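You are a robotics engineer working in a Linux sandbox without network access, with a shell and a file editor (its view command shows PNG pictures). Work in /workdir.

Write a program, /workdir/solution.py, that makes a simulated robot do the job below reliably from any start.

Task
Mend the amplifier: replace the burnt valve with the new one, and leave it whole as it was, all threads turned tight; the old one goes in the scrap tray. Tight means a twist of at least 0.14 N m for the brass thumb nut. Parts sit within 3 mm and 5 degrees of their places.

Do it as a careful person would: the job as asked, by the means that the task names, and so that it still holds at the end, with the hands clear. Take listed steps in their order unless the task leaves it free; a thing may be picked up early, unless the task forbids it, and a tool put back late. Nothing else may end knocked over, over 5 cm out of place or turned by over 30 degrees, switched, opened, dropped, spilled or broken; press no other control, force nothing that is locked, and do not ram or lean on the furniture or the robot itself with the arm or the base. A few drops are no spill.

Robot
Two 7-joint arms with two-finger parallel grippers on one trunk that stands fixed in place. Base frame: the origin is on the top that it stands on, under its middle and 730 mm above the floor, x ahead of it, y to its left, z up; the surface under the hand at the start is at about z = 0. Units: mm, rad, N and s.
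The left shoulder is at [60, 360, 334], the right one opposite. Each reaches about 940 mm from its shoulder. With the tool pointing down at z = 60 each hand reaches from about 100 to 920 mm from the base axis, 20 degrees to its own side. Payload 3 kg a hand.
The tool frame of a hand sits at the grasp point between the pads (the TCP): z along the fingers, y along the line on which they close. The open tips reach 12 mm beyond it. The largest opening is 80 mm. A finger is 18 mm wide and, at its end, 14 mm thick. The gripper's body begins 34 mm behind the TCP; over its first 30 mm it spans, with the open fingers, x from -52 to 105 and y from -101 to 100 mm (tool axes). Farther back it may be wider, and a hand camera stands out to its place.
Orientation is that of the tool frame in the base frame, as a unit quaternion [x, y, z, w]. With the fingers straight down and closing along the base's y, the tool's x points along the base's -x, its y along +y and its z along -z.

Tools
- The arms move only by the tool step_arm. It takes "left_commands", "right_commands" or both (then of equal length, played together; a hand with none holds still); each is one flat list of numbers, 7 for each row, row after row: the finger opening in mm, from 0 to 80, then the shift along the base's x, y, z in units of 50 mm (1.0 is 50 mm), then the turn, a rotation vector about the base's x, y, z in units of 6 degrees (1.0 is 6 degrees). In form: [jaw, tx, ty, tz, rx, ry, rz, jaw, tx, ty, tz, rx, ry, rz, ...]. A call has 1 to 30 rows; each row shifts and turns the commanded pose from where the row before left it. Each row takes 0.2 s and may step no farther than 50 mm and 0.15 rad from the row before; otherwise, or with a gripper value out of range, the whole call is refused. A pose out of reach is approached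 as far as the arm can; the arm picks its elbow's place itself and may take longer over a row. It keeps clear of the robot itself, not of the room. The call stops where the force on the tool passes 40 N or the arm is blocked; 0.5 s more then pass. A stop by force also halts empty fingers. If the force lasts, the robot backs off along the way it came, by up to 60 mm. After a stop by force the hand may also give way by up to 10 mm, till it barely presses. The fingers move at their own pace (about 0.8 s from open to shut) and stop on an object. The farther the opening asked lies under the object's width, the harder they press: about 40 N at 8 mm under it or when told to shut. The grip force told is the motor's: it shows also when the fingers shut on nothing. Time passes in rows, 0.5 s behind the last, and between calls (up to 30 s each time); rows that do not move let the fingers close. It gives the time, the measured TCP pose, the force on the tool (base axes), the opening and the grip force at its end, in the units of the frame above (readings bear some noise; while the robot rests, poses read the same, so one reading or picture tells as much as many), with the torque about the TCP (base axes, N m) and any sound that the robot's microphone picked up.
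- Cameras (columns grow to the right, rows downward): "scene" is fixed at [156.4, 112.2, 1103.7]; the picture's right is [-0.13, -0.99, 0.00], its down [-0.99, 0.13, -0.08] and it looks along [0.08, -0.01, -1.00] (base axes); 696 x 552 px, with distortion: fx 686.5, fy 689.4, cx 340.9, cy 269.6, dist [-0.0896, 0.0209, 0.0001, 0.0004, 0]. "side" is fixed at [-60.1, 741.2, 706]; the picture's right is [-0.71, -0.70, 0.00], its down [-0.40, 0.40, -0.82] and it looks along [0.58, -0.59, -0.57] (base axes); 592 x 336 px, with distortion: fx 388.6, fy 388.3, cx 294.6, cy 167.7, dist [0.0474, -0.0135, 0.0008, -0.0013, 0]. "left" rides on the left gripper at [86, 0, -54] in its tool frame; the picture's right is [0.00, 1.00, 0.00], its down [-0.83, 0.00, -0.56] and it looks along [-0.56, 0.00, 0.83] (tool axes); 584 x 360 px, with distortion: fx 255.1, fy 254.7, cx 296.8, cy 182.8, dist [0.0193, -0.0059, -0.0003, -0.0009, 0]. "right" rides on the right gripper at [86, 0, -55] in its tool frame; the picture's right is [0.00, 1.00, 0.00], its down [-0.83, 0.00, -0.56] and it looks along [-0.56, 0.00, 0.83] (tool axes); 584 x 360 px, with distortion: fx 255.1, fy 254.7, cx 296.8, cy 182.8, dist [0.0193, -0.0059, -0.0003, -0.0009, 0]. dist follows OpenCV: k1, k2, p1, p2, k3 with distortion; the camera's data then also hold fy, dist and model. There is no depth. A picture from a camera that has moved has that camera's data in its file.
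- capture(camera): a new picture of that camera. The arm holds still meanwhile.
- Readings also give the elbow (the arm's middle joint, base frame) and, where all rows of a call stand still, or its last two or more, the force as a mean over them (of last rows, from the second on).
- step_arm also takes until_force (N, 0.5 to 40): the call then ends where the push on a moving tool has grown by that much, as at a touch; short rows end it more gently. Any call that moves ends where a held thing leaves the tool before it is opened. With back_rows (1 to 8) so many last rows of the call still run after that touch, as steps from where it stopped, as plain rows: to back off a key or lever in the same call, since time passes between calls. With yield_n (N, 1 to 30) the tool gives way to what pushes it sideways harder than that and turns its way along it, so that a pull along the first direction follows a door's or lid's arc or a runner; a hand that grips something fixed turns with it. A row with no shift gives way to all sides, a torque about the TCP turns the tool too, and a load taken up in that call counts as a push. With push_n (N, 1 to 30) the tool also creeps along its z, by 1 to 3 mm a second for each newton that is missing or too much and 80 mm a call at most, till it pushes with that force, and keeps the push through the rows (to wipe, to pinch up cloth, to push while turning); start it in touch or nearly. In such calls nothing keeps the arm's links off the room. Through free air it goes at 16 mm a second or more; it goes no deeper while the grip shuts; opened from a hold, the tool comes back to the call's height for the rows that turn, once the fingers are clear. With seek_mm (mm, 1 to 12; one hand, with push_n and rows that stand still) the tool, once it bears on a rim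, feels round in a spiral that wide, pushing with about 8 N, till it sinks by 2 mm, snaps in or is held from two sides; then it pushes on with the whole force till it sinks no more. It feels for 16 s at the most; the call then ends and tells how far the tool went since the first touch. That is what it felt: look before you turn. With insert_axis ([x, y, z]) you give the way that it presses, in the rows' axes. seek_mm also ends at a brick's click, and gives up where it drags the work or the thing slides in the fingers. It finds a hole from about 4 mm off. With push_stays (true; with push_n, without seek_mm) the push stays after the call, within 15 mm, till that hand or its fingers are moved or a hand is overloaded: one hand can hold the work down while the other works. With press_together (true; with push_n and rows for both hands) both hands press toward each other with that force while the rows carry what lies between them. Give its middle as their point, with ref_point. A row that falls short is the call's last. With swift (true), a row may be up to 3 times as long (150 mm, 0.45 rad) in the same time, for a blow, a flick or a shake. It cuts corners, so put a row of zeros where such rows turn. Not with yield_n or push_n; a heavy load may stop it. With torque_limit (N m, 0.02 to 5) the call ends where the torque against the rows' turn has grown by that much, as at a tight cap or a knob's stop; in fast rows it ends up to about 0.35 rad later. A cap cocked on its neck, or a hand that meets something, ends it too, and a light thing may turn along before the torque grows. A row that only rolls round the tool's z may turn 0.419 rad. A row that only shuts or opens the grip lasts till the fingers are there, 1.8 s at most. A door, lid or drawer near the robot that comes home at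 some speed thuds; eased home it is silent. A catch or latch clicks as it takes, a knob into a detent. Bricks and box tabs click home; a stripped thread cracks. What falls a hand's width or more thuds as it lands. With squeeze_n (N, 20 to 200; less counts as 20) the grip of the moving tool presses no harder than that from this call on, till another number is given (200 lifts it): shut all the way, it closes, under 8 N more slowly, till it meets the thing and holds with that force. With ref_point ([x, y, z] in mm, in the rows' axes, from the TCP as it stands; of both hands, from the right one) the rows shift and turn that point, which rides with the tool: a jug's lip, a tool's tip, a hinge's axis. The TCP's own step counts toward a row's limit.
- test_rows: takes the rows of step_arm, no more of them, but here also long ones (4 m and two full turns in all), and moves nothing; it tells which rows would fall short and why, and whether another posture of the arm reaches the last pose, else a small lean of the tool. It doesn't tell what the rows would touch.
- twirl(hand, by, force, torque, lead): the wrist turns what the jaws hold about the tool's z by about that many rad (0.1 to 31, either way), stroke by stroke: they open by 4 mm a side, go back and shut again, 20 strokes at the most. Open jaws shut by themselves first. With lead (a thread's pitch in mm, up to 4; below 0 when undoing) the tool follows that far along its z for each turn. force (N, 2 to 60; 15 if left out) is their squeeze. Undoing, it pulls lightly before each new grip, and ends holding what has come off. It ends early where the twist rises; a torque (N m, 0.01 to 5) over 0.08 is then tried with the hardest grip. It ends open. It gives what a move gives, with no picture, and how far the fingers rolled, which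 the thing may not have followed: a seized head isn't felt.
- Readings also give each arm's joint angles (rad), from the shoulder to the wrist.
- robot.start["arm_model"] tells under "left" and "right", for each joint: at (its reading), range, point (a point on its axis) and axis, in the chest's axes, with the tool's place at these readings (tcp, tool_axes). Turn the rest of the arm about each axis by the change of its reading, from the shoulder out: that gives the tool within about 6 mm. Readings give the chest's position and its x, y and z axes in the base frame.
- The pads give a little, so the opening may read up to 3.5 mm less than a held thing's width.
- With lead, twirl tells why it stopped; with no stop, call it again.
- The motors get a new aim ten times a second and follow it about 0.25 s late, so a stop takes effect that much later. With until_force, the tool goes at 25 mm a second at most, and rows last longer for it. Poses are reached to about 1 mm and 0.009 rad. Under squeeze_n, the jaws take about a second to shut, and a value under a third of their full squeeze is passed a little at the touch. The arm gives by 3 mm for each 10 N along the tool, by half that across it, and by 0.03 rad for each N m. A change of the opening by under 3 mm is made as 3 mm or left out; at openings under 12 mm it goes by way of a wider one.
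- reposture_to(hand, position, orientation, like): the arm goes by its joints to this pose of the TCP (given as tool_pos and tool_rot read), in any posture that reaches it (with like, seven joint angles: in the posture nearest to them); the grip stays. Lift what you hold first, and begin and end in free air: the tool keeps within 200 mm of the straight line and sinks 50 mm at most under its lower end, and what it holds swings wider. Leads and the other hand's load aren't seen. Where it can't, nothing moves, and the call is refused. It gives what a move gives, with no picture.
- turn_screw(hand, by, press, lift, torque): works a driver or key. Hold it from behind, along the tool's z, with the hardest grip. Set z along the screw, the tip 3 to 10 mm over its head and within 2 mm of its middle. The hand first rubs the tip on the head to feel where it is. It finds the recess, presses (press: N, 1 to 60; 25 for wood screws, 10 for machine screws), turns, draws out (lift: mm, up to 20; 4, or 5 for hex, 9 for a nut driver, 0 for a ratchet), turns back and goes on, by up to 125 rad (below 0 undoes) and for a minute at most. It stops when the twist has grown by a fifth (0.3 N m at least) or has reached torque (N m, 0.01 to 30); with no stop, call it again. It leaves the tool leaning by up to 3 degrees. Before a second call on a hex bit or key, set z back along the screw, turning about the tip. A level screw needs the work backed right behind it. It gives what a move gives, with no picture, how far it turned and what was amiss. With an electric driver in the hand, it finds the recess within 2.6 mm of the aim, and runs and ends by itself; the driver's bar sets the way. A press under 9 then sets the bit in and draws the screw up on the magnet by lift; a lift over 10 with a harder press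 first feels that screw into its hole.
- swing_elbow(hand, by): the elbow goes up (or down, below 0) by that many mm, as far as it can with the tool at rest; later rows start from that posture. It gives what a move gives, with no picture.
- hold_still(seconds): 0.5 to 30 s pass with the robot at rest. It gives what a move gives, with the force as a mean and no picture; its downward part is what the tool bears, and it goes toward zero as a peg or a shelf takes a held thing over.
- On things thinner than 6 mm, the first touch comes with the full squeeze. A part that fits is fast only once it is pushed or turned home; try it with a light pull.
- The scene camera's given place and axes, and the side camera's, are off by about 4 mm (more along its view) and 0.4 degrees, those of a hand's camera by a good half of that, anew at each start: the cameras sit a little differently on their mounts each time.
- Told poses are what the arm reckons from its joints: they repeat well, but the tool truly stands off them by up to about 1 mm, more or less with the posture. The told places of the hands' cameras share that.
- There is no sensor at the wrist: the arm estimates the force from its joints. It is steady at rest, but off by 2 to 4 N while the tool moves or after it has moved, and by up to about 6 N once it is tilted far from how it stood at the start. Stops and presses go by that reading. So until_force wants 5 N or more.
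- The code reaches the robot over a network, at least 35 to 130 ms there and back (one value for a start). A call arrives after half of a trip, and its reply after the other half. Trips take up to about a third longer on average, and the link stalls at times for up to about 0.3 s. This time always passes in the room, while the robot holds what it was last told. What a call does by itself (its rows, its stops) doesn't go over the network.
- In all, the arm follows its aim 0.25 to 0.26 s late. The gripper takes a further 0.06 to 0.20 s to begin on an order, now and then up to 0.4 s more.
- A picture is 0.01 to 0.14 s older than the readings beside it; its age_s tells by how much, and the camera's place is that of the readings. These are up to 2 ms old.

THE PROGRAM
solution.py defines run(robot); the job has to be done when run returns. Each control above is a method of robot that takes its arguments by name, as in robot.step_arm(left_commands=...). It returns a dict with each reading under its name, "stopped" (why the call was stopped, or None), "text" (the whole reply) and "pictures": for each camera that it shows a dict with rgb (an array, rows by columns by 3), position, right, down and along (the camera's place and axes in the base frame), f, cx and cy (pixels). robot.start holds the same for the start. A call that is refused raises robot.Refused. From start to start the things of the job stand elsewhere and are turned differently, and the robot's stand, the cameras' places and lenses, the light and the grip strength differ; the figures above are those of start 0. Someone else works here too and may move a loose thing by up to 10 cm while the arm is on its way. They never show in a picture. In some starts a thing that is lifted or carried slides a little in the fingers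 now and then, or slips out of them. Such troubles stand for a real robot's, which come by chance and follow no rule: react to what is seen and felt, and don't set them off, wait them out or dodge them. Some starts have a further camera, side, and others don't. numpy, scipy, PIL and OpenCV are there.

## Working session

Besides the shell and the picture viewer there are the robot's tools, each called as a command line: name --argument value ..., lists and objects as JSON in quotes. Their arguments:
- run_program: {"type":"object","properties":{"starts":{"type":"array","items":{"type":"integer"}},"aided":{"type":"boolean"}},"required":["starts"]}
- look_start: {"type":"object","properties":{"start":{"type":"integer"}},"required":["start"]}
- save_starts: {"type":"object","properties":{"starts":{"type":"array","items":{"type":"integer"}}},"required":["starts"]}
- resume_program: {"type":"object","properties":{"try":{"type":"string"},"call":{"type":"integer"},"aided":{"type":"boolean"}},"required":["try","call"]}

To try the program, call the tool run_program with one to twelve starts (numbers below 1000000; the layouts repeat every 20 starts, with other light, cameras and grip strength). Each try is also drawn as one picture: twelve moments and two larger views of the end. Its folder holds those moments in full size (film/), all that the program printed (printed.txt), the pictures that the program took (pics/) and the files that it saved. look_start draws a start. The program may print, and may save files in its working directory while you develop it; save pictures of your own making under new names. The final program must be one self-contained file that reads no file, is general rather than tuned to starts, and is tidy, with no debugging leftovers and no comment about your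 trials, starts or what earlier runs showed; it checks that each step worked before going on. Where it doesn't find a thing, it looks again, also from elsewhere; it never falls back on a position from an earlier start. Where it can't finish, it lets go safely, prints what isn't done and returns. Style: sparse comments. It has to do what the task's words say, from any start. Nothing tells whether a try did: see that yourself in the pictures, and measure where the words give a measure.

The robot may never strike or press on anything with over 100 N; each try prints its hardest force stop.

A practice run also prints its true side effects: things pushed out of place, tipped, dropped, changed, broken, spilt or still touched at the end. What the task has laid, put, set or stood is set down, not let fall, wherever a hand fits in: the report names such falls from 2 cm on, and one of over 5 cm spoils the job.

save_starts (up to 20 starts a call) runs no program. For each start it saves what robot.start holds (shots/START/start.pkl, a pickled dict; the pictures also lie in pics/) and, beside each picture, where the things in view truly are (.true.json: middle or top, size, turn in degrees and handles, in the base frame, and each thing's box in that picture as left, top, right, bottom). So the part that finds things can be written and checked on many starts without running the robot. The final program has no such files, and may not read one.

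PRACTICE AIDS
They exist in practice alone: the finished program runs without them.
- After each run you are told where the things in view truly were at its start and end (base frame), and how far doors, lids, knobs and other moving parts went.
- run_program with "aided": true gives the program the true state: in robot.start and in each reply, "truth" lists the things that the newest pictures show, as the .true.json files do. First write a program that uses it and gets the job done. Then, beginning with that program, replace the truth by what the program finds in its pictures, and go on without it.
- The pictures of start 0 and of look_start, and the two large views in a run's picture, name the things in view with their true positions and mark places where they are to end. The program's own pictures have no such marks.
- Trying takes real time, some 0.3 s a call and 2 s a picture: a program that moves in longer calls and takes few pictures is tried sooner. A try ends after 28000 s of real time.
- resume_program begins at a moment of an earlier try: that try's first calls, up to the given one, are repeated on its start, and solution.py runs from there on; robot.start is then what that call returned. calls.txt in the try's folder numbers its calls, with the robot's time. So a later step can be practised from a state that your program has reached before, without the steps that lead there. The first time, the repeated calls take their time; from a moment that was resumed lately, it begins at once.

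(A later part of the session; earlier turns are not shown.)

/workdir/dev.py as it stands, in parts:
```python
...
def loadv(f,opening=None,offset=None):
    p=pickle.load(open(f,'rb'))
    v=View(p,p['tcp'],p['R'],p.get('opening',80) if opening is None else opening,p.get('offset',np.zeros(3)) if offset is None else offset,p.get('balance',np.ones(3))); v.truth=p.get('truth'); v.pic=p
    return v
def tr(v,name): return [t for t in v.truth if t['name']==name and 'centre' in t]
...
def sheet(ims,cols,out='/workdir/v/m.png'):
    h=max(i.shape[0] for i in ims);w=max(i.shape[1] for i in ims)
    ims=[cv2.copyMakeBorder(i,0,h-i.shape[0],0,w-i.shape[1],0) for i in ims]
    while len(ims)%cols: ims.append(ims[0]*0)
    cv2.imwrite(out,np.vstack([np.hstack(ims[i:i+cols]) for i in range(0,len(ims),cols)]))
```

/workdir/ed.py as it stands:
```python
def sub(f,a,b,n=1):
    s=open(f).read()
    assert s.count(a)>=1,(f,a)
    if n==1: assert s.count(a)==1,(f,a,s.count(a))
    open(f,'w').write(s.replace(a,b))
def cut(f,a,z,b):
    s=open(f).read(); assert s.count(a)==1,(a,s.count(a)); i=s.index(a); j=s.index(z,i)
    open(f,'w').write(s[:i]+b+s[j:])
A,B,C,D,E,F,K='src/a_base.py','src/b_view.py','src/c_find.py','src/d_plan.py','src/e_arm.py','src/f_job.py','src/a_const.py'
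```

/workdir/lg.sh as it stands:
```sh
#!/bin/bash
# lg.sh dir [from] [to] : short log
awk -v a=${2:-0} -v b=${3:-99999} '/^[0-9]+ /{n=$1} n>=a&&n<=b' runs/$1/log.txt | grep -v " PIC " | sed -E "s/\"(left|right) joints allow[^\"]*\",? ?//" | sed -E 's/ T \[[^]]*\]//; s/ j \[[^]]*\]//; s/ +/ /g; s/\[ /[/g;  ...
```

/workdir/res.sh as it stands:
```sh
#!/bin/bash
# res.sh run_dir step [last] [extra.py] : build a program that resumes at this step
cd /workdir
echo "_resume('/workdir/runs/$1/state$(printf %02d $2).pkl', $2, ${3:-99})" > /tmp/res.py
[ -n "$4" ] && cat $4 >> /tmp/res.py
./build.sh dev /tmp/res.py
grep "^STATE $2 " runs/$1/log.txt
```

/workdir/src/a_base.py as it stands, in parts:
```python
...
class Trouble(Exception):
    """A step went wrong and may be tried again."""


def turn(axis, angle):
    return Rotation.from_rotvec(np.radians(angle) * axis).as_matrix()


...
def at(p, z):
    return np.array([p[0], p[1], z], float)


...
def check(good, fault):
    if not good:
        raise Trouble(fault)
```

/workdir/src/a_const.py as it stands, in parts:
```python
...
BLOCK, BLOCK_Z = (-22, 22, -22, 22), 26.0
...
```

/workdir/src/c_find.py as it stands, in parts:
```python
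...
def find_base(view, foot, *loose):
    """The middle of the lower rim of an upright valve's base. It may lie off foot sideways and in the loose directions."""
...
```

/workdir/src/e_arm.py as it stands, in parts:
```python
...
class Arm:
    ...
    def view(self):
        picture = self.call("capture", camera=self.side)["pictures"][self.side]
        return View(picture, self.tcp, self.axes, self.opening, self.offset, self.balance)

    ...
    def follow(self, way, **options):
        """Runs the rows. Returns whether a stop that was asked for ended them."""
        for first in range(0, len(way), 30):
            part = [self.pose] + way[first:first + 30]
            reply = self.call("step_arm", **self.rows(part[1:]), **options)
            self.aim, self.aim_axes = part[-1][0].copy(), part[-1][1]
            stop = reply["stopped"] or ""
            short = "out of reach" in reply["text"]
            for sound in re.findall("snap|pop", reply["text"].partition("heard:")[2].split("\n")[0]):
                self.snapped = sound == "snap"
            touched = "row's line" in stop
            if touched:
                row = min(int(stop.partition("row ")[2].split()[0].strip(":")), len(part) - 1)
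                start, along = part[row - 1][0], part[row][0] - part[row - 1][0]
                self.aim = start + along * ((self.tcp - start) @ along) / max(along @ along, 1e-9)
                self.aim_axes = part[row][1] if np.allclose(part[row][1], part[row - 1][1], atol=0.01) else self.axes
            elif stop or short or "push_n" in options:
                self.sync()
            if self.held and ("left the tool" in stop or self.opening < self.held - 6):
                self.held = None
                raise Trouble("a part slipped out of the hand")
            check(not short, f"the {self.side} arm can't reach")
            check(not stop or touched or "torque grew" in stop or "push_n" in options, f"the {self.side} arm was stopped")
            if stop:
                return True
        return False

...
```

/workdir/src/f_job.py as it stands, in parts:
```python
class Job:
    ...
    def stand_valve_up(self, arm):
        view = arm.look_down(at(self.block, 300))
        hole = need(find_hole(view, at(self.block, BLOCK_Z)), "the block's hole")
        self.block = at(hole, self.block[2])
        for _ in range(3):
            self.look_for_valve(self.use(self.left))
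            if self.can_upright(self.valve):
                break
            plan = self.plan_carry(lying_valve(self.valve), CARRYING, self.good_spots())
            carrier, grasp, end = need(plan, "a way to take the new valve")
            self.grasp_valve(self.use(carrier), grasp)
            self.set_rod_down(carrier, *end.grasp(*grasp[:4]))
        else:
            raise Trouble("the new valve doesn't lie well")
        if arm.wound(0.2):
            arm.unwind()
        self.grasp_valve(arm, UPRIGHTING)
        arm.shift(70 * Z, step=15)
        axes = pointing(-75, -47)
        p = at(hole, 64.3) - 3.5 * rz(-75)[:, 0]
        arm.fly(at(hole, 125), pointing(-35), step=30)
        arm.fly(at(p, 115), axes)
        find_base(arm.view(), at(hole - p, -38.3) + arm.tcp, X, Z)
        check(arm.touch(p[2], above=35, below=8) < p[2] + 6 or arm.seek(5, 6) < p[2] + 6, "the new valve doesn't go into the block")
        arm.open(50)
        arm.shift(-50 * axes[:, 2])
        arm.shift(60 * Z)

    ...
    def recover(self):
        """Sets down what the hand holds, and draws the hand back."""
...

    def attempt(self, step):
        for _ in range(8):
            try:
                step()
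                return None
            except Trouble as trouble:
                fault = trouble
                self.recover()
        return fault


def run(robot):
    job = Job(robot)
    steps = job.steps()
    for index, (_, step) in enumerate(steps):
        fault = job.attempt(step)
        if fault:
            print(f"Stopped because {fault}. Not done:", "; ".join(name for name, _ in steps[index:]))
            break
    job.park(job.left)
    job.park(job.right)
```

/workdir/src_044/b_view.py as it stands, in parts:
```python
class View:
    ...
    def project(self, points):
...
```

```bash
cd /workdir && W=260 ./lg.sh 041_start27 236 275; W=260 ./lg.sh 032_start3 252 268
```

```text
 = find_valve [323.3 402.08 293.] <- ['[325.15 397.88 293.5]', '[438. -216. 0.]']
237 337.8 l grasp_valve/travel/fly at [366.3 398. 266.3] F [2.9 0.9 1.] op 79.8 0.0 
238 340.3 l grasp_valve/travel/fly at [327.5 389.8 266.5] F [1.7 -0.6 0.7] op 43.8 0.0 
239 341.7 l grasp_valve/travel/fly at [328.2 390. 129.1] F [1.2 1.6 0.5] op 43.8 0.1 
 = find_valve [323.02 402.96 293.5] <- ['[323.3 402.08 293.]']
241 342.7 l grasp_valve/travel/fly at [328.4 391.4 63.7] F [1.8 0.5 1.8] op 43.8 0.0 
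 = find_valve [323.03 403.55 293.] <- ['[323.02 402.96 293.5]']
243 344.8 l stand_valve_up/grasp_valve/approach {'until_force': 9} at [328.3 391.6 28.6] F [3. 1.5 3.] op 43.8 0.0 
244 346.3 l grasp_valve/take/grip {'squeeze_n': 30} at [328.2 391.7 28.6] F [2.3 1.7 2.] op 26.7 26.3 
245 347.9 l attempt/fit_new_valve/stand_valve_up at [327.9 391.8 98.7] F [2.5 0.6 0.5] op 26.2 24.2 
246 350.0 l fit_new_valve/stand_valve_up/fly at [426.7 324.5 124.8] F [0.8 1. 1.2] op 26.2 24.1 
247 352.5 l fit_new_valve/stand_valve_up/fly at [426.2 328.1 115.6] F [1.6 -1.1 0.7] op 26.2 23.8 
248 353.3 l stand_valve_up/g/touch at [425.7 328.1 98.9] F [-1.2 -1.4 1.2] op 26.2 24.4 
249 355.5 l stand_valve_up/g/touch {'until_force': 5.5} at [426. 327.9 67.] F [0.7 -1.1 0.1] op 26.2 24.0 ['stop 9 : the force on the tool changed by as much as was asked; the commanded pose now li']
250 356.3 l stand_valve_up/g/touch at [426. 327.9 67.] F [-0.1 -1.2 2.5] op 26.2 24.2 
251 357.0 l stand_valve_up/g/touch at [426. 328.1 67.1] F [0.9 -1.2 0.1] op 26.2 23.6 
 = touch 67.1 <- []
252 358.0 l fit_new_valve/stand_valve_up/open at [426. 328.1 67.] F [1. -1.6 -0.5] op 50.2 0.1 
253 358.9 l attempt/fit_new_valve/stand_valve_up at [415.4 363. 100.9] F [-1.2 -0.9 1.1] op 50.2 0.1 
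254 360.6 l attempt/fit_new_valve/stand_valve_up at [416.6 363.1 160.9] F [0.5 -0.8 -0.8] op 50.2 0.1 
255 361.7 l look_down/travel/fly at [416.9 363.6 266.1] F [1. -2.2 0.6] op 50.2 0.0 
256 365.3 l look_down/travel/fly at [431.8 75.5 335.8] F [0.4 2.2 0.2] op 80.0 0.1 
 TRUTH [('new valve', [439.0, 262.0, 25.0], -85.0, 92)]
 = fit_chassis [351.66 73.5 -0.43] <- ['[351.23 75.43 -0.09]']
258 367.6 l look_at_block/travel/fly at [407. 323.7 266.1] F [1.3 -0.9 0.7] op 58.9 0.0 
259 369.0 l look_at_block/travel/fly at [406.9 323.9 123.9] F [0.9 1.3 1.8] op 58.9 0.1 
 = find_base None <- ['[426.63 323.97 26.]', '[1. 0. 0.]']
 = find_stripe None <- ['[426.63 323.97 26.]']
261 371.6 l look_at_block/travel/fly at [420.1 341.9 125.1] F [2. -2.4 0.2] op 58.9 0.1 
 = find_base None <- ['[426.63 323.97 26.]', '[1. 0. 0.]']
 = find_stripe None <- ['[426.63 323.97 26.]']
263 374.4 l look_at_block/travel/fly at [442.3 336.7 124.3] F [-0.8 -0.3 -2.5] op 58.9 0.1 
 = find_base None <- ['[426.63 323.97 26.]', '[1. 0. 0.]']
 = find_stripe None <- ['[426.63 323.97 26.]']
265 378.0 l look_at_block/travel/fly at [431.6 320.1 124.3] F [1.3 1.6 0.1] op 58.9 0.1 
266 381.3 l look_at_block/travel/fly at [419.9 304.5 124.5] F [-0.8 1.6 -0.1] op 58.9 0.0 
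 = find_base None <- ['[426.63 323.97 26.]', '[1. 0. 0.]']
 = find_stripe None <- ['[426.63 323.97 26.]']
268 384.2 l look_at_block/travel/fly at [441.9 310.5 124.9] F [1.7 -1.3 1.7] op 58.9 0.0 
 = find_base None <- ['[426.63 323.97 26.]', '[1. 0. 0.]']
 = find_stripe None <- ['[426.63 323.97 26.]']
270 387.2 l look_at_block/travel/fly at [426.4 322.3 124.4] F [1.8 -1.6 0.5] op 58.9 0.1 
271 390.1 l look_at_block/travel/fly at [411.6 334.5 125.1] F [0.7 -0.8 -2.4] op 58.9 0.0 
 = find_base None <- ['[426.63 323.97 26.]', '[1. 0. 0.]']
 = find_stripe None <- ['[426.63 323.97 26.]']
273 392.9 l look_at_block/travel/fly at [431.8 342.3 124.2] F [-0.6 -0.2 0.8] op 58.9 0.1 
 = find_base None <- ['[426.63 323.97 26.]', '[1. 0. 0.]']
 = find_stripe None <- ['[426.63 323.97 26.]']
275 395.5 l look_at_block/travel/fly at [421.4 328.1 124.6] F [0.5 0.3 1.7] op 58.9 0.1 
252 359.4 l grasp_valve/travel/fly at [452.1 360.9 127.6] F [-0.4 -0.7 1.] op 45.1 0.0 
 = find_valve [438.62 360.03 3.] <- ['[439.34 359.9 2.5]']
254 360.5 l grasp_valve/travel/fly at [452.4 361.4 63.8] F [-0.5 -0.3 1.6] op 45.1 0.0 
 = find_valve [438.46 361.64 0.] <- ['[438.62 360.03 3.]']
256 362.6 l stand_valve_up/grasp_valve/approach {'until_force': 9} at [451.5 361. 28.4] F [-1.3 0.5 0.4] op 45.1 0.1 
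257 364.1 l grasp_valve/take/grip {'squeeze_n': 30} at [451.4 361. 28.2] F [-1.3 0.6 0.2] op 25.9 28.2 
258 365.7 l attempt/stand_valve_up at [451.2 361.8 98.8] F [-0.1 -1.3 -1.] op 25.9 28.0 
259 367.9 l attempt/stand_valve_up/fly at [451.8 361.5 124.8] F [0.6 2.1 -2.4] op 25.9 28.3 
260 370.3 l attempt/stand_valve_up/fly at [426.2 277.8 115.1] F [-0.5 0.9 1.7] op 25.9 28.2 
261 371.3 l stand_valve_up/g/touch at [426.4 277.8 99.4] F [1.9 0.3 2.3] op 25.9 28.0 
262 373.5 l stand_valve_up/g/touch {'until_force': 5.5} at [426.1 278. 67.] F [-0.6 0.5 3.4] op 25.5 26.6 ['stop 8 : the force on the tool changed by as much as was asked; the commanded pose now li']
263 374.3 l stand_valve_up/g/touch at [426.1 278. 66.9] F [-0.5 0.3 5.6] op 25.5 26.6 
264 375.0 l stand_valve_up/g/touch at [426.1 278. 67.] F [-0.3 0.8 2.8] op 25.5 27.1 
 = touch 67.0 <- []
265 376.2 l attempt/stand_valve_up/open at [426. 278. 66.9] F [-0.1 0.4 2.] op 49.7 0.1 
266 377.1 l attempt/stand_valve_up at [416. 313.5 100.6] F [0.3 -1. 0.5] op 49.7 0.1 
267 378.1 l attempt/stand_valve_up at [416.5 313.5 160.7] F [0.4 1.3 3.6] op 49.7 0.1 
STATE 7 call 267
268 379.3 l look_down/travel/fly at [416.3 313.1 266.2] F [1.3 -0.9 1.3] op 79.8 0.1 
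```

```bash
cd /workdir && cat > t.py <<'E'
from ed import *
sub(A,'''    """A step went wrong and may be tried again."""
''','''    """A step went wrong and may be tried again."""


class Knock(Trouble):
    """An arm ran into something."""
''')
sub(E,'''            check(not stop or touched or "torque grew" in stop or "push_n" in options, f"the {self.side} arm was stopped")
            if stop:
                return True
''','''            if touched or "torque grew" in stop or stop and "push_n" in options:
                return True
            if stop:
                raise Knock(f"the {self.side} arm was stopped")
''')
cut(F,'    def attempt(self, step)','def run(','''    def attempt(self, step):
        """Tries the step till it works. Returns the last fault if it doesn't."""
        patience = 8
        while patience > 0:
            try:
                step()
                return None
            except Trouble as trouble:
                fault = trouble
                patience -= 3 if isinstance(trouble, Knock) else 1
                self.recover()
        return fault


''')
sub(F,'''"the new valve doesn't go into the block")
''','''"the new valve doesn't go into the block")
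        find_base(arm.view(), at(hole, BLOCK_Z), X, Z)
''')
E
python t.py; ./res.sh 041_start27 6 7
```

```text
1503 solution.py
STATE 6 call 194
```

resume_program --try "041_start27" --call 194 --aided true

```text
start 27: the program ran to its end; ended at 603 s after 241 calls; force stops 0; side effects: none; picture: runs/047_start27/film.png
truly, at the start (base frame, mm): valve cage middle [352.0, 75.0, 117.0], turned -90.0 degrees; new valve middle [386.0, 324.0, 25.0], turned -87.0 degrees; output valve middle [352.0, 75.0, 93.0], turned -90.0 degrees; rectifier valve middle [352.0, 19.0, 90.0], turned -90.0 degrees; valve shield middle [352.0, 131.0, 98.0], turned -90.0 degrees; brass thumb nut middle [352.0, 199.0, 70.0], turned -90.0 degrees; brass thumb nut middle [352.0, -49.0, 70.0], turned -90.0 degrees; scrap tray top [439.0, -215.0, 14.0], turned -90.0 degrees; leaflet middle [604.0, 75.0, 143.0], turned -90.0 degrees; amplifier chassis middle [385.0, 75.0, 66.0], turned -90.0 degrees; blue job board middle [440.0, 75.0, 13.0], turned -90.0 degrees; scrap tray middle [439.0, -215.0, 24.0], turned -90.0 degrees
truly, at the end (base frame, mm): valve cage middle [246.0, -165.0, 67.0], turned -90.0 degrees; new valve middle [353.0, 131.0, 87.0], turned -93.0 degrees; output valve middle [352.0, 75.0, 93.0], turned -90.0 degrees; rectifier valve middle [352.0, 19.0, 90.0], turned -90.0 degrees; valve shield middle [398.0, -110.0, 48.0], turned -90.0 degrees; brass thumb nut middle [382.0, 208.0, 67.0], turned -27.0 degrees; brass thumb nut middle [381.0, -56.0, 67.0], turned -41.0 degrees; burnt valve middle [431.0, -218.0, 28.0], turned -156.0 degrees; scrap tray top [439.0, -215.0, 14.0], turned -90.0 degrees
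! 219 ['fit_new_valve', 'stand_valve_up'] the new valve wasn't found
! 284 ['fit_new_valve', 'plug_valve_in'] the new valve's stripe wasn't found
! 311 ['fit_new_valve', 'stand_valve_up'] the new valve wasn't found
! 336 ['fit_new_valve', 'stand_valve_up'] the new valve wasn't found
```

```bash
cd /workdir && W=200 ./lg.sh 047_start27 194 440 | grep -v "/fly" | cut -c1-200
```

```text
 TRUTH [('valve cage', [246.0, -165.0, 67.0], -90.0, 0), ('new valve', [386.0, 324.0, 25.0], -87.0, 92), ('output valve', [352.0, 75.0, 93.0], -90.0, 0), ('rectifier valve', [352.0, 19.0, 90.0], -90.0
 = find_hole [426.68 323.56 26.] <- ['[426. 322. 26.]']
 TRUTH [('burnt valve', [431.0, -218.0, 28.0], -156.0, 94)]
 = find_valve [384. 319.42 274.5] <- ['[399.94 274.21 470.65]', '[438. -216. 0.]']
 = find_valve [384.89 321.84 275.5] <- ['[384. 319.42 274.5]', '[438. -216. 0.]']
 = reaches False <- []
 = reaches False <- []
 = reaches False <- []
 = reaches False <- []
 = reaches True <- []
 = plan_carry (<<run_path>.Arm object at 0x7f0ac87ba490>, (180, 0, -18, 12.5, 12), <<run_path>.Rod object at 0x7f0ac87a31d0>) <- []
 = find_valve [386.02 318.91 276.] <- ['[384.89 321.84 275.5]']
 TRUTH [('new valve', [350.0, 375.0, 25.0], -79.0, 92)]
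 = find_valve None <- ['[386.02 318.91 276.]']
!!! TROUBLE ("the new valve wasn't found",) ['attempt', 'fit_new_valve', 'stand_valve_up', 'grasp_valve', 'need']
220 317.0 r attempt/recover/open at [381.1 336.5 71.5] F [0.4 -1.2 -0.4] op 51.8 0.1 
221 317.9 r attempt/recover at [381.4 336.3 131.7] F [0.7 -0.6 -0.3] op 51.8 0.1 
224 324.2 r use/park/unwind reposture_to at [480.2 -360.3 400.] F [1.2 -0.4 0.3] op 79.8 0.0 
 TRUTH [('new valve', [324.0, 404.0, 25.0], -68.0, 92)]
 = find_base None <- ['[426.68 323.56 26.]', '[1. 0. 0.]']
 = find_stripe None <- ['[426.68 323.56 26.]']
 = find_hole [426.47 324.09 26.] <- ['[426.68 323.56 26.]']
 = find_valve [324.74 397.94 294.] <- ['[400.44 274.92 470.45]', '[438. -216. 0.]']
 = find_valve [323.69 402. 292.5] <- ['[324.74 397.94 294.]', '[438. -216. 0.]']
 = find_valve [322.78 402.96 293.5] <- ['[323.69 402. 292.5]']
 = find_valve [322.83 403.71 293.5] <- ['[322.78 402.96 293.5]']
245 346.1 l stand_valve_up/grasp_valve/approach {'until_force': 9} at [327.6 390.9 28.6] F [1.3 0.9 2.] op 43.8 0.0 
246 347.6 l grasp_valve/take/grip {'squeeze_n': 30} at [327.5 391. 28.3] F [1.4 0.9 2.3] op 26.6 25.8 
247 349.1 l attempt/fit_new_valve/stand_valve_up at [327.5 391. 98.1] F [3.8 0.5 0.] op 26.6 25.7 
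 TRUTH [('new valve', [429.0, 315.0, 103.0], 105.0, 8)]
 = find_base [430.63 304.69 71.83] <- ['[426.41 323.72 76.7]', '[1. 0. 0.]', '[0. 0. 1.]']
251 354.6 l stand_valve_up/g/touch at [425.1 327. 98.6] F [-0.4 -0.9 3.1] op 26.6 25.0 
252 356.4 l stand_valve_up/g/touch {'until_force': 5.5} at [425.5 326.6 78.] F [1.6 -1.6 2.8] op 26.6 25.8 ['stop 6 : the force on the tool changed by as much as was asked; the commanded pose now li']
253 357.1 l stand_valve_up/g/touch at [425.5 326.7 77.9] F [1.2 -1.4 5.2] op 26.6 24.8 
254 357.9 l stand_valve_up/g/touch at [425.4 326.8 78.] F [1.6 -1.6 3.2] op 26.6 25.5 
 = touch 78.0 <- []
255 374.6 l stand_valve_up/g/seek {'push_n': 5, 'seek_mm': 6, 'insert_axis': [0, 0, -1]} at [428.4 322. 66.8] F [-0.6 -1.3 2.2] op 26.6 25.8 ['the left tool went since the first touch: [2.9, -4.8, -11
 = seek 66.8 <- []
 TRUTH [('new valve', [432.0, 308.0, 55.0], 103.0, 17)]
 = find_base [1604.81 -4437.16 -721.95] <- ['[426.47 324.09 26.]', '[1. 0. 0.]', '[0. 0. 1.]']
257 375.9 l fit_new_valve/stand_valve_up/open at [428.3 322. 66.7] F [-0.9 -0.8 0.9] op 49.6 0.1 
258 376.8 l attempt/fit_new_valve/stand_valve_up at [418.6 357.6 101.3] F [-0.1 -2. 0.1] op 49.6 0.0 
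259 377.8 l attempt/fit_new_valve/stand_valve_up at [419.1 357.6 161.2] F [-1.7 -0.9 -1.] op 49.6 0.1 
 TRUTH [('new valve', [439.0, 261.0, 25.0], -87.0, 92), ('scrap tray', [439.0, -215.0, 24.0], -90.0, 0)]
 = fit_chassis [351.69 73.72 -0.38] <- ['[351.23 75.43 -0.09]']
 = find_base None <- ['[426.47 324.09 26.]', '[1. 0. 0.]']
 = find_stripe None <- ['[426.47 324.09 26.]']
 = find_base None <- ['[426.47 324.09 26.]', '[1. 0. 0.]']
 = find_stripe None <- ['[426.47 324.09 26.]']
 = find_base None <- ['[426.47 324.09 26.]', '[1. 0. 0.]']
 = find_stripe None <- ['[426.47 324.09 26.]']
 = find_base None <- ['[426.47 324.09 26.]', '[1. 0. 0.]']
 = find_stripe None <- ['[426.47 324.09 26.]']
 = find_base None <- ['[426.47 324.09 26.]', '[1. 0. 0.]']
 = find_stripe None <- ['[426.47 324.09 26.]']
 = find_base None <- ['[426.47 324.09 26.]', '[1. 0. 0.]']
 = find_stripe None <- ['[426.47 324.09 26.]']
 = find_base None <- ['[426.47 324.09 26.]', '[1. 0. 0.]']
 = find_stripe None <- ['[426.47 324.09 26.]']
 = find_base None <- ['[426.47 324.09 26.]', '[1. 0. 0.]']
 = find_stripe None <- ['[426.47 324.09 26.]']
 = find_base None <- ['[426.47 324.09 26.]', '[1. 0. 0.]']
 = find_stripe None <- ['[426.47 324.09 26.]']
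!!! TROUBLE ("the new valve's stripe wasn't found",) ['attempt', 'fit_new_valve', 'plug_valve_in', 'look_for_stripe']
285 418.4 l attempt/recover/open at [431.9 305.1 124.6] F [-1.5 1.8 0.9] op 67.0 0.0 
286 419.4 l attempt/recover at [432. 304.3 185.7] F [1.4 -0.6 -1.9] op 67.0 0.1 
 = find_base None <- ['[426.47 324.09 26.]', '[1. 0. 0.]']
 = find_stripe None <- ['[426.47 324.09 26.]']
 = find_hole [426.91 323.71 26.] <- ['[426.47 324.09 26.]']
297 433.1 l stand_valve_up/look_for_valve/unwind reposture_to at [480.1 360.4 400.] F [-1.4 -1.4 1.7] op 80.0 0.0 
 = find_valve [437.52 256.54 275.5] <- ['[400.94 272.62 469.95]', '[438. -216. 0.]']
 = find_valve [437.69 258.62 274.] <- ['[437.52 256.54 275.5]', '[438. -216. 0.]']
 = reaches True <- []
 = plan_carry (<<run_path>.Arm object at 0x7f0ac87f4830>, (0, -20, 8, 9, 12), <<run_path>.Rod object at 0x7f0ac7a8a9f0>) <- []
 = find_valve [438.63 261.14 273.] <- ['[437.69 258.62 274.]']
 = find_valve None <- ['[437.69 258.62 274.]']
!!! TROUBLE ("the new valve wasn't found",) ['attempt', 'fit_new_valve', 'stand_valve_up', 'grasp_valve', 'need']
312 450.6 l attempt/recover/open at [436.2 253.7 68.] F [-1.4 0.1 -0.4] op 52.0 0.0 
313 451.6 l attempt/recover at [436.3 253.6 127.7] F [0.2 0. -0.8] op 52.0 0.1 
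 = find_base None <- ['[426.91 323.71 26.]', '[1. 0. 0.]']
 = find_stripe None <- ['[426.91 323.71 26.]']
 = find_hole [426.62 323.7 26.] <- ['[426.91 323.71 26.]']
 = find_valve [437.67 256.28 274.5] <- ['[401.04 272.41 470.25]', '[438. -216. 0.]']
 = find_valve [437.7 258.37 274.] <- ['[437.67 256.28 274.5]', '[438. -216. 0.]']
 = reaches True <- []
 = plan_carry (<<run_path>.Arm object at 0x7f0ac87f4830>, (0, -20, 8, 9, 12), <<run_path>.Rod object at 0x7f0ac7a97d70>) <- []
 = find_valve [438.58 261.28 272.] <- ['[437.7 258.37 274.]']
 = find_valve None <- ['[437.7 258.37 274.]']
!!! TROUBLE ("the new valve wasn't found",) ['attempt', 'fit_new_valve', 'stand_valve_up', 'grasp_valve', 'need']
337 480.7 l attempt/recover/open at [436.3 252.8 68.8] F [-1.3 -1.6 -0.8] op 52.0 0.2 
338 481.7 l attempt/recover at [436.4 253.1 128.5] F [-1.2 0. -0.1] op 52.0 0.0 
 = find_base None <- ['[426.62 323.7 26.]', '[1. 0. 0.]']
 = find_stripe None <- ['[426.62 323.7 26.]']
 = find_hole [426.44 323.83 26.] <- ['[426.62 323.7 26.]']
 = find_valve [437.05 255.96 275.] <- ['[400.34 273.11 470.15]', '[438. -216. 0.]']
 = find_valve [437.81 258.91 274.5] <- ['[437.05 255.96 275.]', '[438. -216. 0.]']
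 = reaches False <- []
 = reaches False <- []
 = reaches False <- []
 = reaches False <- []
 = reaches False <- []
 = reaches True <- []
 = plan_carry (<<run_path>.Arm object at 0x7f0ac87f4830>, (180, 38, -18, 5, 0), <<run_path>.Rod object at 0x7f0ac7a8ba70>) <- []
 = find_valve [438.58 259.4 274.5] <- ['[437.81 258.91 274.5]']
 = find_valve [437.97 258.74 274.] <- ['[437.81 258.91 274.5]']
367 512.5 l stand_valve_up/grasp_valve/approach {'until_force': 9} at [436.8 280.3 29.9] F [-2. -1.2 0.8] op 43.9 0.1 
368 514.0 l grasp_valve/take/grip {'squeeze_n': 30} at [436.6 280. 29.8] F [-1.3 -0.4 2.1] op 29.2 26.6 
372 519.8 l set_rod_down/g/touch {'until_force': 5.5} at [399.1 444.4 29.7] F [0.6 -1.5 0.] op 29.2 26.2 ['stop 6 : the force on the tool changed by as much as was asked; the commanded pose now li']
 = touch 29.7 <- []
373 520.7 l stand_valve_up/set_rod_down/open at [399.1 444.4 29.6] F [0.5 -1.4 0.1] op 46.4 0.0 
374 521.6 l fit_new_valve/stand_valve_up/set_rod_down at [398.7 444.5 89.3] F [-0.2 -0.6 -1.3] op 46.4 0.0 
 TRUTH [('new valve', [417.0, 435.0, 25.0], -30.0, 92)]
 = find_valve [418.7 431.86 332.] <- ['[402.04 273.91 469.05]', '[438. -216. 0.]']
 = find_valve [416.36 433.67 330.5] <- ['[418.7 431.86 332.]', '[438. -216. 0.]']
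 = find_valve [415.31 433.72 331.] <- ['[416.36 433.67 330.5]']
 = find_valve [415.32 434.3 330.] <- ['[415.31 433.72 331.]']
388 538.2 l stand_valve_up/grasp_valve/approach {'until_force': 9} at [426.5 427.4 28.4] F [0.1 -0.5 1.2] op 43.5 0.0 
389 539.6 l grasp_valve/take/grip {'squeeze_n': 30} at [426.3 427.4 28.2] F [0.1 -0.6 1.2] op 26.8 26.5 
390 541.1 l attempt/fit_new_valve/stand_valve_up at [426.1 427.8 98.8] F [2.2 -0.3 -2.8] op 26.8 26.1 
 TRUTH [('new valve', [428.0, 323.0, 103.0], 105.0, 1)]
 = find_base [429.19 317. 74.1] <- ['[427.01 323.82 76.7]', '[1. 0. 0.]', '[0. 0. 1.]']
394 546.3 l stand_valve_up/g/touch at [424.9 326.8 99.2] F [-2.4 -0.8 1.5] op 26.8 25.8 
395 548.8 l stand_valve_up/g/touch {'until_force': 5.5} at [426.5 327.2 63.9] F [-1.7 -3.1 0.6] op 26.7 26.2 ['stop 9 : the force on the tool changed by as much as was asked; the commanded pose now li
 = touch 63.9 <- []
 TRUTH [('new valve', [428.0, 323.0, 52.0], 105.0, 0)]
 = find_base [428.67 316.8 23.06] <- ['[426.44 323.83 26.]', '[1. 0. 0.]', '[0. 0. 1.]']
397 550.0 l fit_new_valve/stand_valve_up/open at [425.5 327.3 63.7] F [-2.1 -1.2 1.7] op 49.6 0.0 
398 551.0 l attempt/fit_new_valve/stand_valve_up at [416. 362.1 97.8] F [-1.1 -3.3 -0.7] op 49.6 0.0 
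399 551.9 l attempt/fit_new_valve/stand_valve_up at [415.8 362.1 157.8] F [0.7 -1.1 1.7] op 49.6 0.2 
 TRUTH [('new valve', [427.0, 323.0, 52.0], 105.0, 0)]
 = fit_chassis [351.66 73.6 -0.31] <- ['[351.69 73.72 -0.38]']
 = find_base [426. 322.68 26.] <- ['[426.44 323.83 26.]', '[1. 0. 0.]']
 = find_stripe None <- ['[426. 322.68 26.]']
 = find_base [426.91 323.7 26.] <- ['[426.44 323.83 26.]', '[1. 0. 0.]']
 = find_stripe None <- ['[426.91 323.7 26.]']
 = find_base [427.56 323.41 26.] <- ['[426.44 323.83 26.]', '[1. 0. 0.]']
 = find_stripe 14.95 <- ['[427.56 323.41 26.]']
 = find_base [427.39 323.37 26.] <- ['[426.44 323.83 26.]', '[1. 0. 0.]']
 = find_stripe 14.57 <- ['[427.39 323.37 26.]']
413 570.7 l fit_new_valve/plug_valve_in/approach {'until_force': 9} at [426.7 323.5 79.3] F [0.9 -2.4 2.] op 43.6 0.0 
414 571.8 l plug_valve_in/take/grip {'squeeze_n': 45} at [426.4 323.5 79.1] F [1.7 -2.1 2.7] op 26.6 44.7 
415 573.1 l attempt/fit_new_valve/plug_valve_in at [426.2 323.7 104.1] F [0.6 -0.5 0.] op 26.6 45.3 
 TRUTH [('new valve', [352.0, 130.0, 164.0], -90.0, 0)]
 = find_socket [352.14 130.82 64.] <- ['[351.97 129.6 64.]']
 = find_base [351.97 129.28 136.94] <- ['[351.7 129.6 137.4]', '[0. 0. 1.]']
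 = find_stripe -182.06 <- ['[351.97 129.28 136.94]']
422 582.7 l plug_valve_in/g/touch at [352. 131. 154.5] F [-0.5 -0.2 0.6] op 26.6 45.2 
423 584.9 l plug_valve_in/g/touch {'until_force': 5.5} at [352.2 130.9 124.3] F [1. -0.3 3.1] op 26.6 44.9 ['stop 8 : the force on the tool changed by as much as was asked; the commanded pose now li']
424 585.7 l plug_valve_in/g/touch at [352.2 130.9 124.2] F [0.5 -0.2 5.6] op 26.6 44.9 
425 586.4 l plug_valve_in/g/touch at [352.2 130.9 124.5] F [0.4 -0.4 2.9] op 26.6 45.1 
 = touch 124.5 <- []
426 587.7 l fit_new_valve/plug_valve_in/press_home {'push_n': 10} at [352.4 130.9 121.3] F [0.4 0.9 2.6] op 26.6 45.1 
427 589.1 l fit_new_valve/plug_valve_in/press_home {'push_n': 18.0} at [352.3 130.9 118.9] F [0.2 0.8 15.] op 26.6 45.1 
428 590.4 l fit_new_valve/plug_valve_in/press_home {'push_n': 24.0} at [352.2 130.8 114.2] F [-2.5 0.6 18.] op 26.6 45.4 ['heard: snap']
429 591.8 l fit_new_valve/plug_valve_in/open at [352. 130.9 114.1] F [1.7 -1.6 1.3] op 39.4 0.1 
430 593.5 l attempt/fit_new_valve/plug_valve_in at [352.7 131.2 169.1] F [-0.2 -0.3 0.5] op 39.4 0.1 
434 600.3 l park/unwind reposture_to at [479.9 359.3 399.3] F [1.7 -1. 1.7] op 79.5 0.0 
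```

```bash
cd /workdir && cat > t.py <<'E'
from dev import *
ims=[]
for n in ('0309','0311','0250','0256'):
    f=glob.glob(f'runs/047_start27/p{n}*')[0]
    v=loadv(f); t=tr(v,'new valve')[0]
    im=np.clip(v.rgb[...,::-1]*(0.6+0.4*v.free[...,None]),0,255).astype(np.uint8).copy()
    u=v.project(np.array(t['centre'])); cv2.circle(im,(int(u[0]),int(u[1])),3,(0,255,0),-1)
    ims.append(cv2.resize(im,None,fx=1.3,fy=1.3))
sheet(ims,2)
E
python t.py
```

```text
(no output)
```

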